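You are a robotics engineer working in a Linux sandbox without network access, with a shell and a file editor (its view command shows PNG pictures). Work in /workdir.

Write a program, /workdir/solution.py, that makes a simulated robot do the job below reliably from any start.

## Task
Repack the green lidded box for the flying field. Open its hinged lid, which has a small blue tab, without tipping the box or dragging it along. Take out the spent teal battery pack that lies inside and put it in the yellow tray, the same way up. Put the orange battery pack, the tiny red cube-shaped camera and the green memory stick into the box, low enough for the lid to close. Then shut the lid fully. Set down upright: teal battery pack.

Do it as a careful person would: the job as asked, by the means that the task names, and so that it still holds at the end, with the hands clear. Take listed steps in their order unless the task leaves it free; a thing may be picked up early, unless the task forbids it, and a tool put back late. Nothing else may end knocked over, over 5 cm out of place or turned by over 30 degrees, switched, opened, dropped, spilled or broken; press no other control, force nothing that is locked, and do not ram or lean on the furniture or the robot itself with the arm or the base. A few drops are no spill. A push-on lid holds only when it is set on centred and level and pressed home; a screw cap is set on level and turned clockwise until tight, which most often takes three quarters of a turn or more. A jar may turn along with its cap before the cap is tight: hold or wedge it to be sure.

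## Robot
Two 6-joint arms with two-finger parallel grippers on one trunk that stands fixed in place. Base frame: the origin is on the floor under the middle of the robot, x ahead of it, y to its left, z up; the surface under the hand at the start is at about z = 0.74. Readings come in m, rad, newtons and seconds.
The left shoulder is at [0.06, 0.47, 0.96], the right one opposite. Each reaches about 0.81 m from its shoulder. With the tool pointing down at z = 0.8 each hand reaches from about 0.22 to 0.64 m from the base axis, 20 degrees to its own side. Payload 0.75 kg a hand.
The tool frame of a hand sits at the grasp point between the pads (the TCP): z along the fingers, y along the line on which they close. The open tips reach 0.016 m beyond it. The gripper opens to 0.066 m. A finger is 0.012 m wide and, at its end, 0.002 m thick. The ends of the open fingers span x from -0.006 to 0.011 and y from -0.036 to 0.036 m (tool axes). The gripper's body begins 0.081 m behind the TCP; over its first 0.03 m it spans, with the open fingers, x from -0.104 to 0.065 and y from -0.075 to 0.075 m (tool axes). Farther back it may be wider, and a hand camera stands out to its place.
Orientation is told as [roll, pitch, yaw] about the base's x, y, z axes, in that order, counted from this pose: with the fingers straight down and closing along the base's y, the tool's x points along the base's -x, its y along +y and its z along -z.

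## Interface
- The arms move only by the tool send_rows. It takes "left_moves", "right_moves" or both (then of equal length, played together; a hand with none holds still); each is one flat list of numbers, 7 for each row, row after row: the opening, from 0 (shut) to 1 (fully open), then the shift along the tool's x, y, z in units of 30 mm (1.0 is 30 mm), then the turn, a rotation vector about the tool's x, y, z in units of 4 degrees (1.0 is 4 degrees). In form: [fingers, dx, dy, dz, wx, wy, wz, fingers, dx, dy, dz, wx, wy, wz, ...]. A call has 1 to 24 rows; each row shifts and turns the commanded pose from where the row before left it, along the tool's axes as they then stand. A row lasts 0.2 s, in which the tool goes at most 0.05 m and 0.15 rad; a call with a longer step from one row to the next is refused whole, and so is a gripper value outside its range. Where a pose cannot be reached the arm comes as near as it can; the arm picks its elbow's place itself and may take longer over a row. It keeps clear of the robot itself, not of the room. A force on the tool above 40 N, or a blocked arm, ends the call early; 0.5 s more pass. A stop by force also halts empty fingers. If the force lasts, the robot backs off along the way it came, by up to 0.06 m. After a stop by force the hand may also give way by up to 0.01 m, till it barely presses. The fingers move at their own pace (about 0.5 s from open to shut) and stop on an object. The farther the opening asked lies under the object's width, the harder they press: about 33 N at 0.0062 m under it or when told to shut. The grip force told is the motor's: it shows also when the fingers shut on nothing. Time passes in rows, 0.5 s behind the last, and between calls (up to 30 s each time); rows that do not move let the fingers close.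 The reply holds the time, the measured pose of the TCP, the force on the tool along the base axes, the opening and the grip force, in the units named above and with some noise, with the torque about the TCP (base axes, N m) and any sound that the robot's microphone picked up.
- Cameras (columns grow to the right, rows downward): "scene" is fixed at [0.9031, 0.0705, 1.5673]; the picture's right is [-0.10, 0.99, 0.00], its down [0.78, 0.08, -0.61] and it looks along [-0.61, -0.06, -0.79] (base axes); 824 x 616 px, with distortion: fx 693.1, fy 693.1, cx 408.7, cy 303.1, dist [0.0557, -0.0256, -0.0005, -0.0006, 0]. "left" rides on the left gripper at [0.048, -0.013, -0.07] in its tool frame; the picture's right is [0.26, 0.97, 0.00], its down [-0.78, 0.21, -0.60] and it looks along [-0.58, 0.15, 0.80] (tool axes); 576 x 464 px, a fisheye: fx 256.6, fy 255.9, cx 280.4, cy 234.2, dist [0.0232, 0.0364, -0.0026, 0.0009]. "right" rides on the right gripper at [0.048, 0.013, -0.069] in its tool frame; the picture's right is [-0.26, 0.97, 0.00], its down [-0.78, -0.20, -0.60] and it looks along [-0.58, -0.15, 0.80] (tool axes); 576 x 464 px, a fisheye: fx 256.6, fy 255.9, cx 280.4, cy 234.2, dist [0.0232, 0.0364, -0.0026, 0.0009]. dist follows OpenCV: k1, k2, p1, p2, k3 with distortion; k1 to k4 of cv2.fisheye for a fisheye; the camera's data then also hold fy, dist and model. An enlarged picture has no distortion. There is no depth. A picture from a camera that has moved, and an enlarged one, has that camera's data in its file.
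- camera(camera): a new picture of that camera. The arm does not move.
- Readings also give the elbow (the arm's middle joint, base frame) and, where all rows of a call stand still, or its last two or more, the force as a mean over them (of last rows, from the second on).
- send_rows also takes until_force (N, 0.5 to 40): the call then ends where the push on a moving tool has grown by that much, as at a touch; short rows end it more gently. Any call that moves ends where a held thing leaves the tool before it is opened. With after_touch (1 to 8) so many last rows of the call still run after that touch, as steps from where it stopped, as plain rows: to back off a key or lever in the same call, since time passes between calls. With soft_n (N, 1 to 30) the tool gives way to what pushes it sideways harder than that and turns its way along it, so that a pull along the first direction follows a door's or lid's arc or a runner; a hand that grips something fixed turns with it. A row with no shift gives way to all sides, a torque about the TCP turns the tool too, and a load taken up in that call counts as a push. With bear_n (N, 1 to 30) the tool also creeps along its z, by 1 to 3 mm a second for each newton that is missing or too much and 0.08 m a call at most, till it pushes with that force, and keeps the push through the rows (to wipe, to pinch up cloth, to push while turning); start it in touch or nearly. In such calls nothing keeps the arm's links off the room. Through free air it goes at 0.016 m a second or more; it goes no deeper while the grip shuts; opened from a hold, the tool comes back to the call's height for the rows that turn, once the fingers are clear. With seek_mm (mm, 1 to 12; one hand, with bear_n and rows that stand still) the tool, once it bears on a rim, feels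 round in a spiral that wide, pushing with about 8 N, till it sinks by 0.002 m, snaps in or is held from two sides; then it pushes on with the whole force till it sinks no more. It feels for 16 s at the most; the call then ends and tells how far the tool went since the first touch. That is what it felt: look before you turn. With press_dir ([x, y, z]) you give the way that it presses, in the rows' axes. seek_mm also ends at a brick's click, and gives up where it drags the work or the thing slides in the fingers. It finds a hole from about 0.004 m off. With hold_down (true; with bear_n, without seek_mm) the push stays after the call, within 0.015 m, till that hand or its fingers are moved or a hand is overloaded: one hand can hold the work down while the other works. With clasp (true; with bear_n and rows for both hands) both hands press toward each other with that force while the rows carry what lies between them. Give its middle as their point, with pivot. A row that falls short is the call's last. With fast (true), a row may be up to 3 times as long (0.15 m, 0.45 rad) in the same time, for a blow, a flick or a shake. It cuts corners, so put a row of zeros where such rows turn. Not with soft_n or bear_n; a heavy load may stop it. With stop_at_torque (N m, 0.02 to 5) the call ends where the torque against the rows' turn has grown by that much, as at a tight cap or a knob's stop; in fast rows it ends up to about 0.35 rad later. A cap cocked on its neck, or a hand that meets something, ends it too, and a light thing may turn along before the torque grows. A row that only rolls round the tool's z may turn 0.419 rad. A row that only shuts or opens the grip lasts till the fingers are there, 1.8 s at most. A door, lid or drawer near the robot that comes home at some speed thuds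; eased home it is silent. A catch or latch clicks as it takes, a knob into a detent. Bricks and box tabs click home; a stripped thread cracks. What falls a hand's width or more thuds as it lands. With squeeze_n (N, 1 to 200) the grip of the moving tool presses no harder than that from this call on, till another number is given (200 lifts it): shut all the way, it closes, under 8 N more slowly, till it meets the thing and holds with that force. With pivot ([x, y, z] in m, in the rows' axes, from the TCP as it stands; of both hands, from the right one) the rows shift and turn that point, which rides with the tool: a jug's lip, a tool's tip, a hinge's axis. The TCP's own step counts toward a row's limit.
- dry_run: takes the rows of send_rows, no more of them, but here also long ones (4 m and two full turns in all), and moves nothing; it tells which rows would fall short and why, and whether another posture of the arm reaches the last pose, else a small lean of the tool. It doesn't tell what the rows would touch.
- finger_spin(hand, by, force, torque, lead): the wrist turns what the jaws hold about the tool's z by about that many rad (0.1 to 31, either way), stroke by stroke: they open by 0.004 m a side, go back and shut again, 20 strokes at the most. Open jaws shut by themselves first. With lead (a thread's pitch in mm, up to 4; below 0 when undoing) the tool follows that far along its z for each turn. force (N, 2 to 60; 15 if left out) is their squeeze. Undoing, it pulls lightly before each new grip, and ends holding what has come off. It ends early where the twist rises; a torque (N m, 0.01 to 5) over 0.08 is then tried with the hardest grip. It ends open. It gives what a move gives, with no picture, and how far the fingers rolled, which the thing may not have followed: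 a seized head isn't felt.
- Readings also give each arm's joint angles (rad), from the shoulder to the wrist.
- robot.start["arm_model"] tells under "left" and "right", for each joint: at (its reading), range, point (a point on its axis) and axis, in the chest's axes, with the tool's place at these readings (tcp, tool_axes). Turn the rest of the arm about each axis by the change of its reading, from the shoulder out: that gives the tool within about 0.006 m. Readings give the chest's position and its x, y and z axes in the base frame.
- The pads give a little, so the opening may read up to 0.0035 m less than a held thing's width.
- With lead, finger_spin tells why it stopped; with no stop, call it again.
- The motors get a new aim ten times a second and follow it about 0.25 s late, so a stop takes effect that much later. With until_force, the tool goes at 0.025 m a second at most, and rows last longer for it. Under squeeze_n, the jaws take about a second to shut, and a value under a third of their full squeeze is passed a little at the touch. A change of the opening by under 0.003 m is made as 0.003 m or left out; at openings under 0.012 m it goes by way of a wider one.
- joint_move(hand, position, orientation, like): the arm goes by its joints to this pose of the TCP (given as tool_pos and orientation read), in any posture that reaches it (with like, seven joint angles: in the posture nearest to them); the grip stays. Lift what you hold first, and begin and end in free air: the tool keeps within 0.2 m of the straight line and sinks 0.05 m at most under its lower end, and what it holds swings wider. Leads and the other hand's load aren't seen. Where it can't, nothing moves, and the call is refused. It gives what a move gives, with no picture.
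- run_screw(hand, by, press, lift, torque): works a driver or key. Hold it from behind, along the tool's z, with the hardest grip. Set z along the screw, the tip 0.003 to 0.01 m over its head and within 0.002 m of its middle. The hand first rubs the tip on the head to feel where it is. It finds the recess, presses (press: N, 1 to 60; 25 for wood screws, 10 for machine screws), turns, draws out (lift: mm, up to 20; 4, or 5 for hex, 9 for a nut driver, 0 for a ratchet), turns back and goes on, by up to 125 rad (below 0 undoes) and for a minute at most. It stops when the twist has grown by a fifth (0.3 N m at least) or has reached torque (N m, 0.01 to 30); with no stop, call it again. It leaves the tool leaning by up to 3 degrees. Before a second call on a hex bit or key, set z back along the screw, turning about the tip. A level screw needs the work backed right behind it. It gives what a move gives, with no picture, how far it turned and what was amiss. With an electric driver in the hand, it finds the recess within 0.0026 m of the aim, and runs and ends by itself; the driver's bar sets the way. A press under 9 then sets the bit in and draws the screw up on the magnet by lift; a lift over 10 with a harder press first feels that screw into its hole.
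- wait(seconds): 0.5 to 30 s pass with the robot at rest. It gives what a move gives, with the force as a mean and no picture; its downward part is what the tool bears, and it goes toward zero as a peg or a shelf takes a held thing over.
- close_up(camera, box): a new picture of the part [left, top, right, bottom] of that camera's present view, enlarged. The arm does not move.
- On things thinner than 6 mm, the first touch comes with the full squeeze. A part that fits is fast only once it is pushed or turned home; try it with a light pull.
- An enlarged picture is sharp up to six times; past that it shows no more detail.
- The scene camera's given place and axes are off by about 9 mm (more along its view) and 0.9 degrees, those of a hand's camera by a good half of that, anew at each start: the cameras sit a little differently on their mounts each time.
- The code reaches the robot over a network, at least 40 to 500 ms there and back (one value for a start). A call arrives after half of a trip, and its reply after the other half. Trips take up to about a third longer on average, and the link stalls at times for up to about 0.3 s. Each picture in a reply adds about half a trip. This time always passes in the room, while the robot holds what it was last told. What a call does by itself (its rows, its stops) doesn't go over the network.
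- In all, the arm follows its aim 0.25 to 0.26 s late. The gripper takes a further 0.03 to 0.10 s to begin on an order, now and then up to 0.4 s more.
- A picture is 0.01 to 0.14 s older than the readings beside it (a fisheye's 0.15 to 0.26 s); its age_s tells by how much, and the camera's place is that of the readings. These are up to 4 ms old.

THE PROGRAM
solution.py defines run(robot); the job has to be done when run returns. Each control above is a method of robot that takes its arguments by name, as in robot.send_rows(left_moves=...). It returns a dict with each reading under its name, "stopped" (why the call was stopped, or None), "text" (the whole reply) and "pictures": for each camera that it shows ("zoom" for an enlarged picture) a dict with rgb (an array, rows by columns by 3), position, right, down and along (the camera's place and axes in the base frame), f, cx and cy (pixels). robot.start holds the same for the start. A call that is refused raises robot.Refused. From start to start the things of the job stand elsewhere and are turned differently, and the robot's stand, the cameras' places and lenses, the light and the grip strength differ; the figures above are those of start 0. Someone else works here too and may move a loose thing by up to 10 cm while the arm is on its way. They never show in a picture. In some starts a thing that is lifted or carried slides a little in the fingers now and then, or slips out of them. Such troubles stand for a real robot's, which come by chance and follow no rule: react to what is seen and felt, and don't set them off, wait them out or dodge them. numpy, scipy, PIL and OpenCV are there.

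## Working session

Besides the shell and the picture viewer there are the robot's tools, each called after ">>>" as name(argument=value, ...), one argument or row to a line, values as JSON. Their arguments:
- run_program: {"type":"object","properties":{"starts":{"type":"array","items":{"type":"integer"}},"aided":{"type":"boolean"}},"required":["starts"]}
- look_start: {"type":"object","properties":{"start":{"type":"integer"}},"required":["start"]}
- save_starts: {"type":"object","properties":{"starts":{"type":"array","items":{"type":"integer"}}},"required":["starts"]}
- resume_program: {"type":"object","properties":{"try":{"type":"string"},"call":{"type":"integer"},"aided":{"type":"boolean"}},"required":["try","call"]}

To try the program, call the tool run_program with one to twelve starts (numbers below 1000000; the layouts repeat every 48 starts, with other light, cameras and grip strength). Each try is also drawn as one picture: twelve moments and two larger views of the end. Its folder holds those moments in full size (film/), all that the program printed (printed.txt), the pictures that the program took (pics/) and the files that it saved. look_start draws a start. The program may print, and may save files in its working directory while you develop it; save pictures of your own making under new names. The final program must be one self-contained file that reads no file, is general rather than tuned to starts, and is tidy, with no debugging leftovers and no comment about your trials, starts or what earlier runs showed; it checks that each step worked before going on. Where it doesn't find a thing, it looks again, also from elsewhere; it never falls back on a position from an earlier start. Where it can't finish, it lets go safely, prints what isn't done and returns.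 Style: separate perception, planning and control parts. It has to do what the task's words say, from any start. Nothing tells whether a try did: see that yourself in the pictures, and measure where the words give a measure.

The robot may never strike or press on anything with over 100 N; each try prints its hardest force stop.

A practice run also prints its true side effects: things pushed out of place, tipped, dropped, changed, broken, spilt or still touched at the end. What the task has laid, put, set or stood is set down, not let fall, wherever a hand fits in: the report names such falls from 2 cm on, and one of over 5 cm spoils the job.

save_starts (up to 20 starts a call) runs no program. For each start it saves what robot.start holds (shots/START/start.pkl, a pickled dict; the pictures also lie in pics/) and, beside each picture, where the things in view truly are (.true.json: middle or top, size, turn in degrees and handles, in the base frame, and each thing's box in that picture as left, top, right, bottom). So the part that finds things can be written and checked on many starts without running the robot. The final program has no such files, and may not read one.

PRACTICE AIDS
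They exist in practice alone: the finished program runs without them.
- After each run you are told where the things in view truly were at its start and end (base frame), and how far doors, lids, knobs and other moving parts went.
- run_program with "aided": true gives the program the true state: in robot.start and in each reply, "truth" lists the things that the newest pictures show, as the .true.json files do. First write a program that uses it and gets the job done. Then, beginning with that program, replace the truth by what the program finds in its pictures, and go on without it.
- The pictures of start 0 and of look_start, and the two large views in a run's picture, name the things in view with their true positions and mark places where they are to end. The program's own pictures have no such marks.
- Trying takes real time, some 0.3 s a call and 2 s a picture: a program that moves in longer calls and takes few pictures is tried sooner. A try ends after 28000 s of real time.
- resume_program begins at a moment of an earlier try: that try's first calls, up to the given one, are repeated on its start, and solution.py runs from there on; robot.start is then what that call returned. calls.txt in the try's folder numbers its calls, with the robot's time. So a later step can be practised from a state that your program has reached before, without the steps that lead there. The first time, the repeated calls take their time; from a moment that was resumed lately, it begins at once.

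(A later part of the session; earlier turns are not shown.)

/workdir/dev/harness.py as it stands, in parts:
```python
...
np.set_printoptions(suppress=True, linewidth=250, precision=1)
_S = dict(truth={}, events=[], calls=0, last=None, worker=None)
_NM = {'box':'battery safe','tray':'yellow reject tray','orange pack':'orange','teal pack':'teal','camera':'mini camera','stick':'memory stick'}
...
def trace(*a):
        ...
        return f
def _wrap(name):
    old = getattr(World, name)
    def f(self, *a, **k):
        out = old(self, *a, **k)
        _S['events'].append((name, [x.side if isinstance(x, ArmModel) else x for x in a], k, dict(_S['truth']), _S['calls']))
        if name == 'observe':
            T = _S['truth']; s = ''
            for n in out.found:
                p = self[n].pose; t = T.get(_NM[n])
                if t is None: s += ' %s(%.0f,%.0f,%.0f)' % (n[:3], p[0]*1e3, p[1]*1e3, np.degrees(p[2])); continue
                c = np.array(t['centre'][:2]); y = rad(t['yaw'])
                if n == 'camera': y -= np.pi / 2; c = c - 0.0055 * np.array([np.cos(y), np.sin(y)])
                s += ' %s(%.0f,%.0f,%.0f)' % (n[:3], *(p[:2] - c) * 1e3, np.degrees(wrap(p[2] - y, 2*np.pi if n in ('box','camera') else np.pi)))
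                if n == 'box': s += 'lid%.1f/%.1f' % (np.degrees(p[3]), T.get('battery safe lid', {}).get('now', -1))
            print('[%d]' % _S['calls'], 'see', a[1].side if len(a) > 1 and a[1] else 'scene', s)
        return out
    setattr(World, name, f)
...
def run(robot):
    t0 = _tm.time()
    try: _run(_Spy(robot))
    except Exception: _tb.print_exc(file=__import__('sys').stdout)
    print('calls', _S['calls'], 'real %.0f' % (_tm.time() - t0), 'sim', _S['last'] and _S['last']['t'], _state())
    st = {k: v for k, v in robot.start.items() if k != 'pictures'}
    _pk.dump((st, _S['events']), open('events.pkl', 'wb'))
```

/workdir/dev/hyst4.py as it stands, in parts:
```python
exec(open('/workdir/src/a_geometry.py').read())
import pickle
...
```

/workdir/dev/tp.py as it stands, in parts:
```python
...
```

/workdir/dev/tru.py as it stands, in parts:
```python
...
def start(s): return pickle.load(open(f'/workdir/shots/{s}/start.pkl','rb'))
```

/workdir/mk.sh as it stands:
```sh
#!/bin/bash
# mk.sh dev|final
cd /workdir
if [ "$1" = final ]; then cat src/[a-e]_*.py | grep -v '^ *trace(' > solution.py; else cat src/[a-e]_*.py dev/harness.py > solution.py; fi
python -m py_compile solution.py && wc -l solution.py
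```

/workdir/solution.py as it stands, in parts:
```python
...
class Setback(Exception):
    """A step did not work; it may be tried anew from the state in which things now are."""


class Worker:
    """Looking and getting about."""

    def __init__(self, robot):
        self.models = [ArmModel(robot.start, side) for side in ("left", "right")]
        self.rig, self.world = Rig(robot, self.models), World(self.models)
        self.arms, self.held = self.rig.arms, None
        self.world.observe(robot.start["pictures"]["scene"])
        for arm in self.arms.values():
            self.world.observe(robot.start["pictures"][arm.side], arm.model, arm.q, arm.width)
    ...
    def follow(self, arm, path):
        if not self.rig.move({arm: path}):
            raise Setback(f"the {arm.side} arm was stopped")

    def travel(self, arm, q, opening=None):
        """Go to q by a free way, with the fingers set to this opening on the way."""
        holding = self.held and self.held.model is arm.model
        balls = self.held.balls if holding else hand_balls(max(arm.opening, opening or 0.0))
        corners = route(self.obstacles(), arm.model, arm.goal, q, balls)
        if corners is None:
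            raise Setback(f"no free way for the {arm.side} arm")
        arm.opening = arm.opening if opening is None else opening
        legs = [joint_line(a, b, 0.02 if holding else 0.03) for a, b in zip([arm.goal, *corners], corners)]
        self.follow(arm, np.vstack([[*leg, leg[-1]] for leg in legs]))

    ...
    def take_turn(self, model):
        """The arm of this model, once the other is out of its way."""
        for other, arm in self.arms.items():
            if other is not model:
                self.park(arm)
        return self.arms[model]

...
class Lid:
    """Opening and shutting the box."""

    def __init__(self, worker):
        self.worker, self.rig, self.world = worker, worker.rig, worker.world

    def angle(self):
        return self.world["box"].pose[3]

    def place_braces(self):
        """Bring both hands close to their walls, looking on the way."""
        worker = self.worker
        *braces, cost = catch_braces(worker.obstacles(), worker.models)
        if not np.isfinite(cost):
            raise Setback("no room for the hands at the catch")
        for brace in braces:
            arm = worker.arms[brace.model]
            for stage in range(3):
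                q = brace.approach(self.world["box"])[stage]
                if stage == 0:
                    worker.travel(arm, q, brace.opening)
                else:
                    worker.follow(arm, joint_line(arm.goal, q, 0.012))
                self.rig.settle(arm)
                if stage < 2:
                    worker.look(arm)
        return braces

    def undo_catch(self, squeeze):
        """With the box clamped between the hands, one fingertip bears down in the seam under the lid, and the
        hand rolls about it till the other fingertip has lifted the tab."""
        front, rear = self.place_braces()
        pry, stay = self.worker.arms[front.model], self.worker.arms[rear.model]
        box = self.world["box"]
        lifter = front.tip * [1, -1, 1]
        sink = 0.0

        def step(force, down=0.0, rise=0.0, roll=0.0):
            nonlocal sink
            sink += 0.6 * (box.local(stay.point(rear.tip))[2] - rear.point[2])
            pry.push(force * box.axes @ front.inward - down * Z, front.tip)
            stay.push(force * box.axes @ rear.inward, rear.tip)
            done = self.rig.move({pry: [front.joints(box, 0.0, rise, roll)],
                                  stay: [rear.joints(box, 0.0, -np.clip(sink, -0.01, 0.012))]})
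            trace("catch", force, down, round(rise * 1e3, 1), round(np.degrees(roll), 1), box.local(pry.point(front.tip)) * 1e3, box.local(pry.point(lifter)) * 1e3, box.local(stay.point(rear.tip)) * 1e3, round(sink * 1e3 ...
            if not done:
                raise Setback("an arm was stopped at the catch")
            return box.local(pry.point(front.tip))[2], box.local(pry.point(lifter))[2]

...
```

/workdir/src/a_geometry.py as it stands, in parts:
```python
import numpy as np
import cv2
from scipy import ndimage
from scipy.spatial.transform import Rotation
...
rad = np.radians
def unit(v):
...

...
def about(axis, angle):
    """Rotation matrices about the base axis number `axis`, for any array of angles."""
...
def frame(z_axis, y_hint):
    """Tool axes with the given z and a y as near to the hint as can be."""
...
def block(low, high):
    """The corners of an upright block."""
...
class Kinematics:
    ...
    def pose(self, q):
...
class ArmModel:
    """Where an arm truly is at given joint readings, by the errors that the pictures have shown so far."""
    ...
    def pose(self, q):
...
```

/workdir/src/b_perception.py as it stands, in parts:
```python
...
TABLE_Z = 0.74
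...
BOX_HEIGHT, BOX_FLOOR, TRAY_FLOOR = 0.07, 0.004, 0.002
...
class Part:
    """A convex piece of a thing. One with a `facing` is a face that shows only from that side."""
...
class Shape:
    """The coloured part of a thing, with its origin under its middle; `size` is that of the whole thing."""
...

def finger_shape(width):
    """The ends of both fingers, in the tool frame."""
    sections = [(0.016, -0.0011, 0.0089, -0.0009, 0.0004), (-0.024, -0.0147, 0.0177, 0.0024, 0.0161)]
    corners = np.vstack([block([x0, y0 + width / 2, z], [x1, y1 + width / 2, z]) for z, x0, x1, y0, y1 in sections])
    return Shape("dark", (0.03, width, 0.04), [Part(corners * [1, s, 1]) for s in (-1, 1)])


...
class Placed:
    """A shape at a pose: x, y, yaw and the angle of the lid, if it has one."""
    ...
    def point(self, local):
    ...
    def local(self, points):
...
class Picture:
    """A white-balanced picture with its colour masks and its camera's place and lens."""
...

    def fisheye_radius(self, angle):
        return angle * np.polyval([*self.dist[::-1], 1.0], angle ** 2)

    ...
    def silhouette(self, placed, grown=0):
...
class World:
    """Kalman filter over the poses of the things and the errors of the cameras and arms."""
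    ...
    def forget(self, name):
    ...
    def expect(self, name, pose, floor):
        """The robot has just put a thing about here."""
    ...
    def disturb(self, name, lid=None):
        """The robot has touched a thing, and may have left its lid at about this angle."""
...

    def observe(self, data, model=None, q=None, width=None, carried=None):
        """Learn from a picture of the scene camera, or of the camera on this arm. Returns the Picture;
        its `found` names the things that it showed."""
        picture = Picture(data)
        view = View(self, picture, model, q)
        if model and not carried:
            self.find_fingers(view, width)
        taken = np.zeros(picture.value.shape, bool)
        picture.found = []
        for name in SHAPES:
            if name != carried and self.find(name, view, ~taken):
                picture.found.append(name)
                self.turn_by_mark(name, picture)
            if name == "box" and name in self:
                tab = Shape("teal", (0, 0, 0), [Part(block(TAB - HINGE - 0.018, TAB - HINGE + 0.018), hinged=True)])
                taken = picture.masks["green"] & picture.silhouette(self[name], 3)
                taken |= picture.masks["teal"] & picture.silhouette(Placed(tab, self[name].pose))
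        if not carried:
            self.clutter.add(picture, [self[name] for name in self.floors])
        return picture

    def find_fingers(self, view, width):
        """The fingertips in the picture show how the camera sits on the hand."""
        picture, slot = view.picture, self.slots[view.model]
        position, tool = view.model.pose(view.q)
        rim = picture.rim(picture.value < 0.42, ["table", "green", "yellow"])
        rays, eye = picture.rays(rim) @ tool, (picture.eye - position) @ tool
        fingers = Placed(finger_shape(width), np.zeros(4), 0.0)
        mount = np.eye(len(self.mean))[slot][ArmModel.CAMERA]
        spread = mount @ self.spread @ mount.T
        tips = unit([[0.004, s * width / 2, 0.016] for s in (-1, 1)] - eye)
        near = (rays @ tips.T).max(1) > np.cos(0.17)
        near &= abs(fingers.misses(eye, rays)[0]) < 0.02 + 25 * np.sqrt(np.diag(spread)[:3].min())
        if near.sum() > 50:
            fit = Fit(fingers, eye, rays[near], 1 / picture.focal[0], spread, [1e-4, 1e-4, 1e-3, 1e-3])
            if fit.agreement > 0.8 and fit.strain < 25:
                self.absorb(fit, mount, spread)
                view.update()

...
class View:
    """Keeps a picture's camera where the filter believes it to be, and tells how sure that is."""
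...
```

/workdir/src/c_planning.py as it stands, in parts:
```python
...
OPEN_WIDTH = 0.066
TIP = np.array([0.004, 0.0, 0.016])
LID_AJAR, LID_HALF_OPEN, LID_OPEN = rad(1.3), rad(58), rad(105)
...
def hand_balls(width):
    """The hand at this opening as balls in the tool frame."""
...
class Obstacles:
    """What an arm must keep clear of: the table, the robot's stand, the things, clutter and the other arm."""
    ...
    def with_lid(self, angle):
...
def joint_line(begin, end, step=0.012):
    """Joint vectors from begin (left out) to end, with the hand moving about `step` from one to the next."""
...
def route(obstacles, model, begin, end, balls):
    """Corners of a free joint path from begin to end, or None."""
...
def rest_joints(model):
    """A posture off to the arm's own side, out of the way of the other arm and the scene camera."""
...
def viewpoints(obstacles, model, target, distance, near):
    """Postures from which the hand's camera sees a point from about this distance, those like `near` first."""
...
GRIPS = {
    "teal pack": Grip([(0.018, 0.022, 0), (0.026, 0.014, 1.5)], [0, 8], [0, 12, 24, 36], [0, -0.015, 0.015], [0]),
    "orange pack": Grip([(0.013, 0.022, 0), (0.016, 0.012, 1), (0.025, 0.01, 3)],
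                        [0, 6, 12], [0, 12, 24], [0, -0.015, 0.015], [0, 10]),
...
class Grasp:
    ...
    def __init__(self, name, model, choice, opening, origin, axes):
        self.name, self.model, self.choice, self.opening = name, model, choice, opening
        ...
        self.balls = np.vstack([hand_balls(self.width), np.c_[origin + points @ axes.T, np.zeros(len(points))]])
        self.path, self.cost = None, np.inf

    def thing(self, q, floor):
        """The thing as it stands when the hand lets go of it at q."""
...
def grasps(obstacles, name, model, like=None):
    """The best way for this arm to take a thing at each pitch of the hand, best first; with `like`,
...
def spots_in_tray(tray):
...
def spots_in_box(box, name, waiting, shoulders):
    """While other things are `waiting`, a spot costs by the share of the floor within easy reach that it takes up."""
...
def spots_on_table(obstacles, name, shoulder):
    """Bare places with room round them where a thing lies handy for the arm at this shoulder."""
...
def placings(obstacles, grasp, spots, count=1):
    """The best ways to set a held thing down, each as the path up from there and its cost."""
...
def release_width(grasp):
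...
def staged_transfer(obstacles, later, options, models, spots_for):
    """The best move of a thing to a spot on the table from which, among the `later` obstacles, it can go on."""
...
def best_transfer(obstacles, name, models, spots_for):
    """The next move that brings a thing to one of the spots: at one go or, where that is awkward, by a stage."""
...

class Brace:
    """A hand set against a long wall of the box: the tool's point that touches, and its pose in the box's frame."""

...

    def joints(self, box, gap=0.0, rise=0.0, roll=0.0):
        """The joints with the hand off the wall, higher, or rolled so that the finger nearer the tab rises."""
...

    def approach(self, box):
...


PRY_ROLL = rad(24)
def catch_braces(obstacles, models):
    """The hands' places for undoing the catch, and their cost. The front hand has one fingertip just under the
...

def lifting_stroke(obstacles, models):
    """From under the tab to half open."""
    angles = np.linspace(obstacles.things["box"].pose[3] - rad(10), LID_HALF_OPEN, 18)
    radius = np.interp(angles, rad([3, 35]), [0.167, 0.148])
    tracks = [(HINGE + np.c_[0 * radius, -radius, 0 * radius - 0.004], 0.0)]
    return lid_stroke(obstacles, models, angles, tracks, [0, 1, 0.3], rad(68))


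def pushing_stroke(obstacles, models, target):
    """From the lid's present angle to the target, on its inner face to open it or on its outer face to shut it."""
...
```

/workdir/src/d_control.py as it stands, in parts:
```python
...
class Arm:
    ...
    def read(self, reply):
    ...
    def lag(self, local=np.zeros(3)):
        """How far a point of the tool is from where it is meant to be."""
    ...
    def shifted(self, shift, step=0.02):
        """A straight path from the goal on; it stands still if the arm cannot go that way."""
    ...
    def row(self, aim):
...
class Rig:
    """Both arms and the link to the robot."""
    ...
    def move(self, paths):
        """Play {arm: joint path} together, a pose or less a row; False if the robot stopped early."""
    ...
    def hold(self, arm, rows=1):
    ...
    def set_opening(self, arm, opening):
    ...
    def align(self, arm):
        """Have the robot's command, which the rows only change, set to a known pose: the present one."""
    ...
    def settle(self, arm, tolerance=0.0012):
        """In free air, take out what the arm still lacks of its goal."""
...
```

View /workdir/v/a.png

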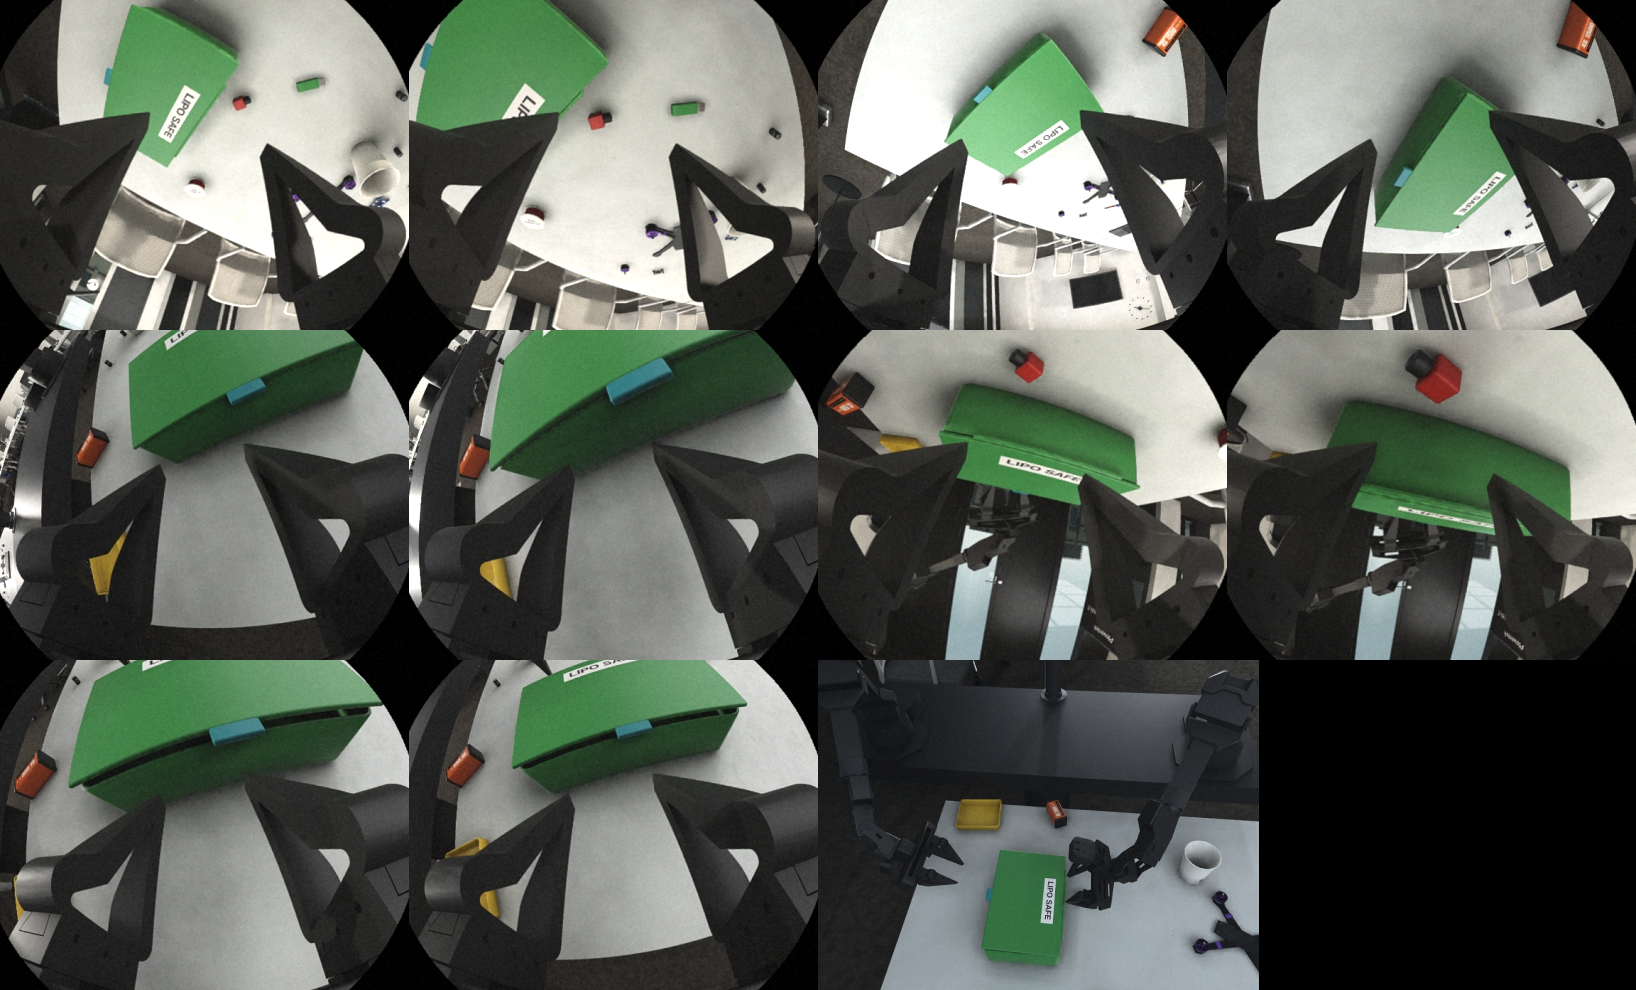

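```bash
cd /workdir && python - <<'EOF'
s=open('src/b_perception.py').read()
s=s.replace('''def finger_shape(width):
    """The ends of both fingers, in the tool frame."""
    sections = [(0.016, -0.0011, 0.0089, -0.0009, 0.0004), (-0.024, -0.0147, 0.0177, 0.0024, 0.0161)]
    corners = np.vstack([block([x0, y0 + width / 2, z], [x1, y1 + width / 2, z]) for z, x0, x1, y0, y1 in sections])
    return Shape("dark", (0.03, width, 0.04), [Part(corners * [1, s, 1]) for s in (-1, 1)])
''','''def finger_parts(width, whole=False):
    """The ends of both fingers, or the whole fingers, in the tool frame."""
    sections = [(0.016, -0.0011, 0.0089, -0.0009, 0.0004), (-0.024, -0.0147, 0.0177, 0.0024, 0.0161)]
    sections += [(-0.062, -0.03, 0.024, 0.002, 0.03)] * whole
    corners = np.vstack([block([x0, y0 + width / 2, z], [x1, y1 + width / 2, z]) for z, x0, x1, y0, y1 in sections])
    return [Part(corners * [1, s, 1]) for s in (-1, 1)]


def in_hand(parts):
    return Placed(Shape("dark", (0, 0, 0), parts), np.zeros(4), 0.0)
''')
s=s.replace('''    def fisheye_radius(self, angle):''','''    def in_frame(self, origin, axes):
        """The same picture with its camera's place given in another frame."""
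        other = copy.copy(self)
        other.eye, other.axes = (self.eye - origin) @ axes, axes.T @ self.axes
        return other

    def fisheye_radius(self, angle):''')
a=s.index('    def observe(self, data'); b=s.index('        taken = np.zeros(picture.value.shape, bool)')
s=s[:a]+'''    def observe(self, data, model=None, q=None, width=None, held=None):
        """Learn from a picture of the scene camera, or of the camera on this arm. Returns the Picture;
        its `found` names the things that it showed. `held` is the grasp of a thing in a hand."""
        picture = Picture(data)
        view = View(self, picture, model, q)
        if model:
            load = [Part(held.corners)] if held and held.model is model else []
            if not load:
                self.find_fingers(view, width)
            hand = in_hand(finger_parts(width, whole=True) + load)
            picture.usable &= ~picture.in_frame(*model.pose(q)).silhouette(hand, 4)
'''+s[b:]
s=s.replace("if name != carried and self.find(name, view, ~taken):","if not (held and held.name == name) and self.find(name, view, ~taken):").replace("        if not carried:\n            self.clutter","        if not held:\n            self.clutter")
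s=s.replace('''        picture, slot = view.picture, self.slots[view.model]
        position, tool = view.model.pose(view.q)
        rim = picture.rim(picture.value < 0.42, ["table", "green", "yellow"])
        rays, eye = picture.rays(rim) @ tool, (picture.eye - position) @ tool
        fingers = Placed(finger_shape(width), np.zeros(4), 0.0)
''','''        picture, slot = view.picture.in_frame(*view.model.pose(view.q)), self.slots[view.model]
        rays, eye = picture.rays(picture.rim(picture.value < 0.42, ["table", "green", "yellow"])), picture.eye
        fingers = in_hand(finger_parts(width))
''')
open('src/b_perception.py','w').write(s)
s=open('src/a_geometry.py').read()
s=s.replace("import numpy as np\nimport cv2\n","import copy\n\nimport cv2\nimport numpy as np\n")
open('src/a_geometry.py','w').write(s)
s=open('src/c_planning.py').read()
s=s.replace('''        self.path, self.cost = None, np.inf

    def thing''','''        self.corners = origin + block([-x, -y, 0], [x, y, z]) @ axes.T
        self.path, self.cost = None, np.inf

    def thing''')
open('src/c_planning.py','w').write(s)
EOF
cat > src/e_task.py <<'EOF'


# ----------------------------------------------------------------------------
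# The job
# ----------------------------------------------------------------------------

NEW_THINGS = ("orange pack", "camera", "stick")


class Setback(Exception):
    """A step did not work; it may be tried anew from the state in which things now are."""


class Worker:
    """Looking and getting about."""

    def __init__(self, robot):
        self.models = [ArmModel(robot.start, side) for side in ("left", "right")]
        self.rig, self.world = Rig(robot, self.models), World(self.models)
        self.arms, self.held = self.rig.arms, None
        self.world.observe(robot.start["pictures"]["scene"])
        for arm in self.arms.values():
            self.world.observe(robot.start["pictures"][arm.side], arm.model, arm.q, arm.width)
        for arm in self.arms.values():
            self.rig.align(arm)

    def obstacles(self, parked=True):
        """What is in the way, with the other arm parked or where it is now."""
        things = {name: self.world[name] for name in self.world.floors}
        postures = {model: rest_joints(model) if parked else arm.q for model, arm in self.arms.items()}
        return Obstacles(things, self.world.clutter, postures)

    def look(self, arm=None):
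        """Take in a picture of this arm's camera, or of the scene camera; returns the names of what it showed."""
        if arm is None:
            return self.world.observe(self.rig.picture("scene"), held=self.held).found
        self.rig.hold(arm)
        return self.world.observe(self.rig.picture(arm.side), arm.model, arm.q, arm.width, self.held).found

    def follow(self, arm, path):
        if not self.rig.move({arm: path}):
            raise Setback(f"the {arm.side} arm was stopped")

    def glide(self, arm, path, step):
        """Follow a path at about this step a row."""
        self.follow(arm, np.vstack([joint_line(a, b, step) for a, b in zip([arm.goal, *path], path)]))

    def travel(self, arm, q, opening=None):
        """Go to q by a free way, with the fingers set to this opening on the way."""
        holding = self.held and self.held.model is arm.model
        opening = arm.opening if opening is None else opening
        balls = self.held.balls if holding else np.vstack([hand_balls(arm.opening), hand_balls(opening)])
        corners = route(self.obstacles(parked=False), arm.model, arm.goal, q, balls)
        if corners is None:
            raise Setback(f"no free way for the {arm.side} arm")
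        arm.opening = opening
        legs = [joint_line(a, b, 0.02 if holding else 0.03) for a, b in zip([arm.goal, *corners], corners)]
        self.follow(arm, np.vstack([[*leg, leg[-1]] for leg in legs]))

    def park(self, arm):
        if np.any(abs(arm.goal - rest_joints(arm.model)) > 0.1):
            self.travel(arm, rest_joints(arm.model))

    def take_turn(self, model):
        """The arm of this model, once the other is out of its way."""
        for other, arm in self.arms.items():
            if other is not model:
                self.park(arm)
        return self.arms[model]

    def overview(self):
        """Look with the scene camera, with both arms out of its way."""
        for arm in self.arms.values():
            self.park(arm)
        return self.look()

    def view(self, model, target, distance):
        """Look at a point from about this distance with this arm, if it can."""
        for q in viewpoints(self.obstacles(), model, target, distance, self.arms[model].goal)[:1]:
            arm = self.take_turn(model)
            self.travel(arm, q, OPEN_WIDTH)
            return self.look(arm)
        return []

    def find(self, name):
        """Unless a thing's place is known, look for it: from the scene camera, then all over the table."""
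        if name in self.world or name in self.overview():
            return
        spots = [self.world[holder].origin for holder in ("box", "tray") if holder in self.world]
        spots += [np.array([x, y, TABLE_Z]) for y in (-0.2, 0.0, 0.2) for x in (0.28, 0.5)]
        for spot in spots:
            for model in sorted(self.models, key=lambda model: np.linalg.norm(spot - model.kin.shoulder)):
                if name in self.view(model, spot, 0.27):
                    return
        raise Setback(f"the {name} is nowhere to be seen")

    def survey(self):
        """Let each arm look at the box from two places, which also shows how far its readings are off."""
        self.find("box")
        for model in self.models:
            for offset, distance in ((0.06, 0.34), (0.14, 0.24)):
                middle = self.world["box"].origin
                self.view(model, middle + offset * unit((model.kin.shoulder - middle) * [1, 1, 0]), distance)


class Lid:
    """Opening and shutting the box."""

    def __init__(self, worker):
        self.worker, self.rig, self.world = worker, worker.rig, worker.world
        self.squeeze = 25.0

    def angle(self):
        return self.world["box"].pose[3]

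    def is_open(self):
        return self.angle() > LID_OPEN - rad(9)

    def is_shut(self):
        return self.angle() < LID_AJAR

    def open_further(self):
        if self.is_shut():
            self.undo_catch()
        elif self.angle() < rad(35):
            self.lift()
        else:
            self.push(LID_OPEN)

    def shut_further(self):
        self.push(LID_HALF_OPEN if self.angle() > LID_HALF_OPEN + rad(15) else 0.0)

    def place_braces(self):
        """Bring both hands close to their walls, looking on the way."""
        worker = self.worker
        *braces, cost = catch_braces(worker.obstacles(), worker.models)
        if not np.isfinite(cost):
            raise Setback("no room for the hands at the catch")
        for brace in braces:
            arm = worker.arms[brace.model]
            worker.travel(arm, brace.approach(self.world["box"])[0], brace.opening)
            for stage in (1, 2):
                worker.look(arm)
                worker.glide(arm, [brace.approach(self.world["box"])[stage]], 0.012)
                self.rig.settle(arm)
        return braces

    def undo_catch(self):
        """With the box clamped between the hands, one fingertip bears down in the seam under the lid, and the
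        hand rolls about it till the other fingertip has lifted the tab."""
        front, rear = self.place_braces()
        pry, stay = self.worker.arms[front.model], self.worker.arms[rear.model]
        box, squeeze, sink = self.world["box"], self.squeeze, 0.0

        def step(force, down, height, roll=0.0):
            """Returns the heights of the fingertip at the seam and of the one under the tab."""
            nonlocal sink
            sink += 0.6 * (box.local(stay.point(rear.tip))[2] - rear.point[2])
            pry.push(force * box.axes @ front.inward - down * Z, front.tip)
            stay.push(force * box.axes @ rear.inward, rear.tip)
            done = self.rig.move({pry: [front.joints(box, 0.0, height - front.point[2], roll)],
                                  stay: [rear.joints(box, 0.0, -np.clip(sink, -0.01, 0.012))]})
            trace("catch", round(force), round(down), round(height * 1e3, 1), round(np.degrees(roll), 1), box.local(pry.point(front.tip)) * 1e3, box.local(pry.point(front.tip * [1, -1, 1])) * 1e3, box.local(stay.point(rear.tip)) * 1e3, round(sink * 1e3, 1))
            if not done:
                raise Setback("an arm was stopped at the catch")
            return [box.local(pry.point(front.tip * [1, side, 1]))[2] for side in (1, -1)]

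        try:
            for force in (0, 8, 16):
                step(force, 0, front.point[2])
            for height in BOX_HEIGHT + np.arange(-0.003, 0.0101, 0.002):
                seam, _ = step(16, 0, height)
                if height - seam > 0.0045 and seam > BOX_HEIGHT - 0.004 or seam > BOX_HEIGHT + 0.002:
                    break
            step(18, 3, min(seam, BOX_HEIGHT + 0.001))
            seam, _ = step(squeeze, 6, min(seam, BOX_HEIGHT + 0.001))
            for roll in np.arange(rad(3), PRY_ROLL + rad(6), rad(1.5)):
                pivot, lifter = step(squeeze, 6, seam, roll)
                if abs(pivot - seam) > 0.004 or lifter > pivot - 0.001:
                    break
            for share in (0.5, 0.0):
                step(share * squeeze, share * 6, seam, roll)
        finally:
            self.world.disturb("box", lid=LID_AJAR)
            for arm in (pry, stay):
                arm.push(np.zeros(3))
            self.rig.move({pry: pry.shifted(box.axes @ [0, -0.03, 0.006], 0.006), stay: [rear.joints(box, 0.004)]})
        self.worker.look(pry)
        self.worker.follow(pry, pry.shifted(box.axes @ [0, -0.04, 0.04]))
        self.worker.look(pry)

    def lift(self):
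        """Raise the lid by its tab. The other hand may stay behind the box, as a stop."""
        stroke = lifting_stroke(self.worker.obstacles(parked=False), self.worker.models)
        self.lead(stroke, LID_HALF_OPEN)

    def push(self, target):
        stroke = pushing_stroke(self.worker.obstacles(), self.worker.models, target)
        if stroke.model:
            self.worker.take_turn(stroke.model)
        self.lead(stroke, target)

    def lead(self, stroke, target):
        worker = self.worker
        if stroke.path is None:
            raise Setback("no arm can get at the lid")
        arm = worker.arms[stroke.model]
        trace("stroke", arm.side, round(stroke.cost, 1), round(np.degrees(target)))
        worker.travel(arm, stroke.path[0], 0.0)
        self.rig.settle(arm)
        try:
            worker.glide(arm, stroke.path[1:-1], 0.007)
            trace("led", arm.lag(TIP) * 1e3)
            if target == 0:
                self.press_home(arm)
            worker.glide(arm, stroke.path[-1:], 0.012)
        finally:
            self.world.disturb("box", lid=target)
        worker.look()
        if target == 0:
            self.inspect()

    def press_home(self, arm):
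        """Press on the lid, harder and harder, till the catch clicks."""
        for force in (5, 10, 15, 20, 25, 30):
            if "click" in self.rig.text:
                break
            arm.push(-force * Z, TIP)
            done = self.rig.hold(arm)
            trace("press", force, self.world["box"].local(arm.point(TIP)) * 1e3)
            if not done:
                break
        arm.push(np.zeros(3))
        self.rig.hold(arm)

    def inspect(self):
        """Look at the seam of the lid from the front."""
        worker = self.worker
        front, _, _ = catch_braces(worker.obstacles(), worker.models)
        arm = worker.take_turn(front.model)
        worker.travel(arm, front.approach(self.world["box"])[0], OPEN_WIDTH)
        worker.look(arm)


class Packer:
    """Moving the loose things."""

    def __init__(self, worker):
        self.worker, self.rig, self.world = worker, worker.rig, worker.world
        self.stage = None

    def is_home(self, name):
        floor = TRAY_FLOOR if name == "teal pack" else BOX_FLOOR
        return name in self.world and self.world[name].floor == TABLE_Z + floor

    def homes(self, name):
        """The spots at which a thing may end."""
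        if name == "teal pack":
            return spots_in_tray(self.world["tray"])
        waiting = sum(other != name and not self.is_home(other) for other in NEW_THINGS)
        return spots_in_box(self.world["box"], name, waiting, [model.kin.shoulder for model in self.worker.models])

    def bring_nearer(self, name):
        """Move a thing to its place, or to a spot on the way there."""
        worker = self.worker
        if not worker.held:
            worker.find("tray" if name == "teal pack" else "box")
            worker.find(name)
            if self.is_home(name):
                return
            self.pick_up(best_transfer(worker.obstacles(), name, worker.models, lambda _: self.homes(name)))
        self.set_down()

    def refit(self, grasp):
        """The same grasp on the thing as it is now known to lie."""
        for fresh in grasps(self.worker.obstacles(), grasp.name, grasp.model, like=grasp):
            if fresh.cost < grasp.cost + 6:
                return fresh
        raise Setback(f"the {grasp.name} does not lie as planned")

    def pick_up(self, transfer):
        worker, grasp = self.worker, transfer.grasp
        if grasp is None:
            raise Setback("no way to move it")
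        name, arm = grasp.name, worker.take_turn(grasp.model)
        trace("pick", name, arm.side, grasp.choice, round(grasp.cost, 1), round(transfer.cost, 1), transfer.staged)
        worker.travel(arm, grasp.path[-1], grasp.opening)
        if name not in worker.look(arm):
            self.world.forget(name)
            raise Setback(f"the {name} is not where it was")
        grasp = self.refit(grasp)
        worker.travel(arm, grasp.path[-1])
        near = len(grasp.path) // 2
        worker.glide(arm, grasp.path[:near - 1:-1], 0.012)
        self.rig.settle(arm)
        worker.look(arm)
        grasp = self.refit(grasp)
        if np.linalg.norm(arm.point(TIP, grasp.path[near]) - arm.point(TIP)) > 0.015:
            raise Setback(f"the {name} has been moved")
        worker.glide(arm, grasp.path[near::-1], 0.008)
        trace("down", arm.lag(TIP) * 1e3)
        if np.linalg.norm(arm.lag(TIP)) > 0.008:
            worker.glide(arm, grasp.path[1:], 0.012)
            raise Setback(f"the fingers met something beside the {name}")
        self.rig.set_opening(arm, max(grasp.width - 0.009, 0.0))
        trace("shut", arm.width * 1e3, arm.lag(TIP) * 1e3)
        self.world.forget(name)
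        if not self.holds(arm, grasp):
            self.rig.set_opening(arm, grasp.opening)
            worker.glide(arm, grasp.path[1:], 0.012)
            raise Setback(f"the fingers missed the {name}")
        worker.held, self.stage = grasp, transfer.spots if transfer.staged else None
        worker.glide(arm, grasp.path[1:], 0.01)

    @staticmethod
    def holds(arm, grasp):
        return -0.005 < arm.width - grasp.width < 0.006

    def placing(self, grasp):
        """The path up from where the held thing is best set down, and the floor there."""
        obstacles = self.worker.obstacles()
        for spots in (self.stage or self.homes(grasp.name), spots_on_table(obstacles, grasp.name, grasp.model.kin.shoulder)):
            for path, cost in placings(obstacles, grasp, spots):
                trace("placing", round(cost, 1), spots.floor)
                return path, spots.floor
        raise Setback(f"no place for the {grasp.name}")

    def set_down(self):
        worker, grasp = self.worker, self.worker.held
        arm = worker.arms[grasp.model]
        worker.travel(arm, self.placing(grasp)[0][-1])
        worker.look(arm)
        path, floor = self.placing(grasp)
        worker.travel(arm, path[-1])
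        self.rig.settle(arm)
        worker.glide(arm, path[::-1], 0.008)
        for _ in range(8):
            trace("touch", arm.lag(TIP) * 1e3, round(arm.width * 1e3, 1))
            if arm.lag(TIP)[2] > 0.0045:
                break
            worker.follow(arm, arm.shifted(-0.003 * Z))
        if not self.holds(arm, grasp):
            raise Setback(f"the {grasp.name} has slipped out")
        worker.follow(arm, arm.shifted((arm.lag(TIP)[2] - 0.002) * Z))
        self.rig.set_opening(arm, release_width(grasp))
        worker.held = None
        self.world.expect(grasp.name, grasp.thing(arm.q, floor).pose, floor)
        worker.glide(arm, path[1:], 0.01)
        worker.look(arm)

    def clear_way_for_lid(self, name):
        """Move a thing to a handy spot if the open lid would be in the way of taking it."""
        worker = self.worker
        if not worker.held:
            worker.find(name)
            transfer = early_transfer(worker.obstacles(), name, worker.models, lambda _: self.homes(name))
            if transfer.grasp is None:
                return True
            self.pick_up(transfer)
        self.set_down()
        return True

    def check_grip(self):
        """After a setback: is the thing still between the fingers?"""
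        grasp = self.worker.held
        if grasp and not self.holds(self.worker.arms[grasp.model], grasp):
            self.worker.held = None


def persist(step, done, packer, tries=7):
    """Repeat a step till it reports or `done` shows that its goal is reached."""
    for _ in range(tries):
        if done():
            return True
        try:
            if step():
                return True
        except Setback as setback:
            print("Trying again:", setback)
            trace("SETBACK", setback)
            packer.check_grip()
    return done()


def run(robot):
    worker = Worker(robot)
    lid, packer = Lid(worker), Packer(worker)
    worker.survey()
    for name in NEW_THINGS:
        persist(lambda: packer.clear_way_for_lid(name), lambda: False, packer)
    if not persist(lid.open_further, lid.is_open, packer):
        return print("NOT opened")
    for name in ("teal pack", *NEW_THINGS):
        if not persist(lambda: packer.bring_nearer(name), lambda: packer.is_home(name), packer):
            return print("NOT moved", name)
    if not persist(lid.shut_further, lid.is_shut, packer):
        return print("NOT shut")
    worker.overview()
    print("done")
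EOF
cat >> src/c_planning.py <<'EOF'
EOF
python - <<'EOF'
s=open('/workdir/src/c_planning.py').read()
s=s.replace('''class Brace:''','''def early_transfer(obstacles, name, models, spots_for):
    """The move, if one is needed before the box is opened, of a thing that the open lid would shield."""
    later = obstacles.with_lid(LID_OPEN)
    shielded = min([grasp.cost for model in models for grasp in grasps(later, name, model)], default=np.inf)
    options = [grasp for model in models for grasp in grasps(obstacles, name, model)] if shielded > 6 else []
    return staged_transfer(obstacles, later, [grasp for grasp in options if grasp.cost < shielded - 3], models, spots_for)


class Brace:''')
s=s.replace('''def lifting_stroke(obstacles, models):
    """From under the tab to half open."""
    angles = np.linspace(obstacles.things["box"].pose[3] - rad(10), LID_HALF_OPEN, 18)''','''def lifting_stroke(obstacles, models):
    """From under the tab to half open."""
    box = obstacles.things["box"]
    models = [min(models, key=lambda model: box.local(model.kin.shoulder)[1])]
    angles = np.linspace(box.pose[3] - rad(10), LID_HALF_OPEN, 18)''')
open('/workdir/src/c_planning.py','w').write(s)
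s=open('/workdir/dev/harness.py').read()
s=s.replace("_S = dict(","_LOG = open('log.txt', 'w', buffering=1)\n_print = print\ndef print(*a, **k): _print(*a, file=_LOG)\n_S = dict(",1)
s=s.replace("_tb.print_exc(file=__import__('sys').stdout)","_tb.print_exc(file=_LOG); _print(_tb.format_exc()[-300:])")
s=s.replace("[x.side if isinstance(x, ArmModel) else x for x in a], k,","[_c(x) for x in a], {n: _c(x) for n, x in k.items()},")
s=s.replace("def _wrap(name):","def _c(x): return x.side if isinstance(x, ArmModel) else dict(held=x.name, side=x.model.side, corners=x.corners, origin=x.origin, axes=x.axes) if isinstance(x, Grasp) else x\ndef _wrap(name):")
open('/workdir/dev/harness.py','w').write(s)
EOF
./mk.sh dev; cd dev; OMP_NUM_THREADS=1 python tp.py 0 5 13 22
```

```text
1889 solution.py
0 0.7s botrorstca|botrorstca|botrorst   bo -8,3,-1 tr -4,3,0 or -1,4,-1 ca 6,-2,1 st 6,-1,-0 
5 0.6s botrorstca|botrorstca|botrorstca bo -6,6,0 tr -2,-4,0 or -2,-2,-0 ca 1,7,0 st -6,-4,-1 
13 0.7s botrorca  |botrorstca|botrorstca bo 0,-7,0 tr 2,1,-0 or 0,-2,-1 ca -1,3,-1 st -6,0,-0 
22 0.7s botrorstca|botrorstca|botrorstca bo 6,0,-0 tr -2,1,1 or -2,-1,-0 ca -1,-3,1 st -3,6,0 
```

>>> run_program(
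  starts=[13,2],
  aided=true,
)

```text
start 13: the program ran to its end; ended at 536 s after 259 calls; force stops 0; side effects: none; picture: runs/030_start13/film.png
truly, at the start (base frame, m): battery safe lid middle [0.51, -0.049, 0.813], turned to -0.0 degrees (shut 0.0, open 115.0); yellow reject tray middle [0.463, -0.291, 0.75], turned 93.0 degrees; battery pack middle [0.319, -0.105, 0.759], turned -105.0 degrees; battery safe middle [0.51, -0.048, 0.775], turned 0.0 degrees; mini camera middle [0.34, 0.08, 0.749], turned -8.0 degrees; memory stick middle [0.345, -0.017, 0.744], turned -24.0 degrees; capacitor middle [0.329, 0.232, 0.751], turned 45.0 degrees; paper cup middle [0.451, 0.295, 0.786], turned 133.0 degrees; capacitor middle [0.387, 0.353, 0.751], turned 96.0 degrees
truly, at the end (base frame, m): battery safe lid middle [0.509, -0.047, 0.813], turned to -0.0 degrees (shut 0.0, open 115.0); battery pack middle [0.462, -0.293, 0.766], turned -72.0 degrees; yellow reject tray middle [0.463, -0.291, 0.75], turned 93.0 degrees; battery pack middle [0.566, -0.03, 0.763], turned -157.0 degrees; battery safe middle [0.509, -0.047, 0.775], turned 0.0 degrees; mini camera middle [0.481, -0.008, 0.753], turned 34.0 degrees; memory stick middle [0.485, -0.065, 0.748], turned -1.0 degrees; capacitor middle [0.329, 0.232, 0.751], turned 45.0 degrees; paper cup middle [0.451, 0.295, 0.786], turned 133.0 degrees
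truly, parts that move: battery safe lid turns from 0 (shut) to 115 (open) degrees: -0 at the start, -0 to 104.6 on the way, -0 at the end

start 2: the program ran to its end; ended at 1515 s after 563 calls; force stops 1, the hardest at 40 N; side effects: none; picture: runs/030_start2/film.png
truly, at the start (base frame, m): battery safe lid middle [0.51, 0.01, 0.813], turned to -0.0 degrees (shut 0.0, open 115.0); yellow reject tray middle [0.327, -0.278, 0.75], turned -40.0 degrees; battery pack middle [0.344, -0.017, 0.759], turned 84.0 degrees; battery safe middle [0.51, 0.011, 0.775], turned 0.0 degrees; mini camera middle [0.287, 0.193, 0.749], turned 115.0 degrees; memory stick middle [0.302, 0.078, 0.744], turned -24.0 degrees; capacitor middle [0.329, 0.232, 0.751], turned 45.0 degrees; paper cup middle [0.451, 0.295, 0.786], turned 133.0 degrees; capacitor middle [0.387, 0.353, 0.751], turned 96.0 degrees
truly, at the end (base frame, m): battery safe lid middle [0.512, -0.021, 0.813], turned to -0.0 degrees (shut 0.0, open 115.0); yellow reject tray middle [0.327, -0.278, 0.75], turned -40.0 degrees; battery pack middle [0.344, -0.017, 0.759], turned 84.0 degrees; battery safe middle [0.512, -0.02, 0.775], turned 2.0 degrees; mini camera middle [0.287, 0.193, 0.749], turned 115.0 degrees; memory stick middle [0.302, 0.078, 0.744], turned -24.0 degrees; paper cup middle [0.451, 0.295, 0.786], turned 133.0 degrees; capacitor middle [0.387, 0.353, 0.751], turned 96.0 degrees; capacitor middle [0.329, 0.232, 0.751], turned 45.0 degrees; half-built quadcopter middle [0.613, 0.384, 0.758], turned 63.0 degrees; wire reel middle [0.718, 0.189, 0.753], turned -49.0 degrees; speed controller middle [0.494, 0.518, 0.743], turned 31.0 degrees; brushless motor middle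 [0.829, 0.423, 0.755], turned 92.0 degrees; power lead middle [0.634, 0.6, 0.744], turned -26.0 degrees
truly, parts that move: battery safe lid turns from 0 (shut) to 115 (open) degrees: -0 at the start, -0 to 0.1 on the way, -0 at the end
```

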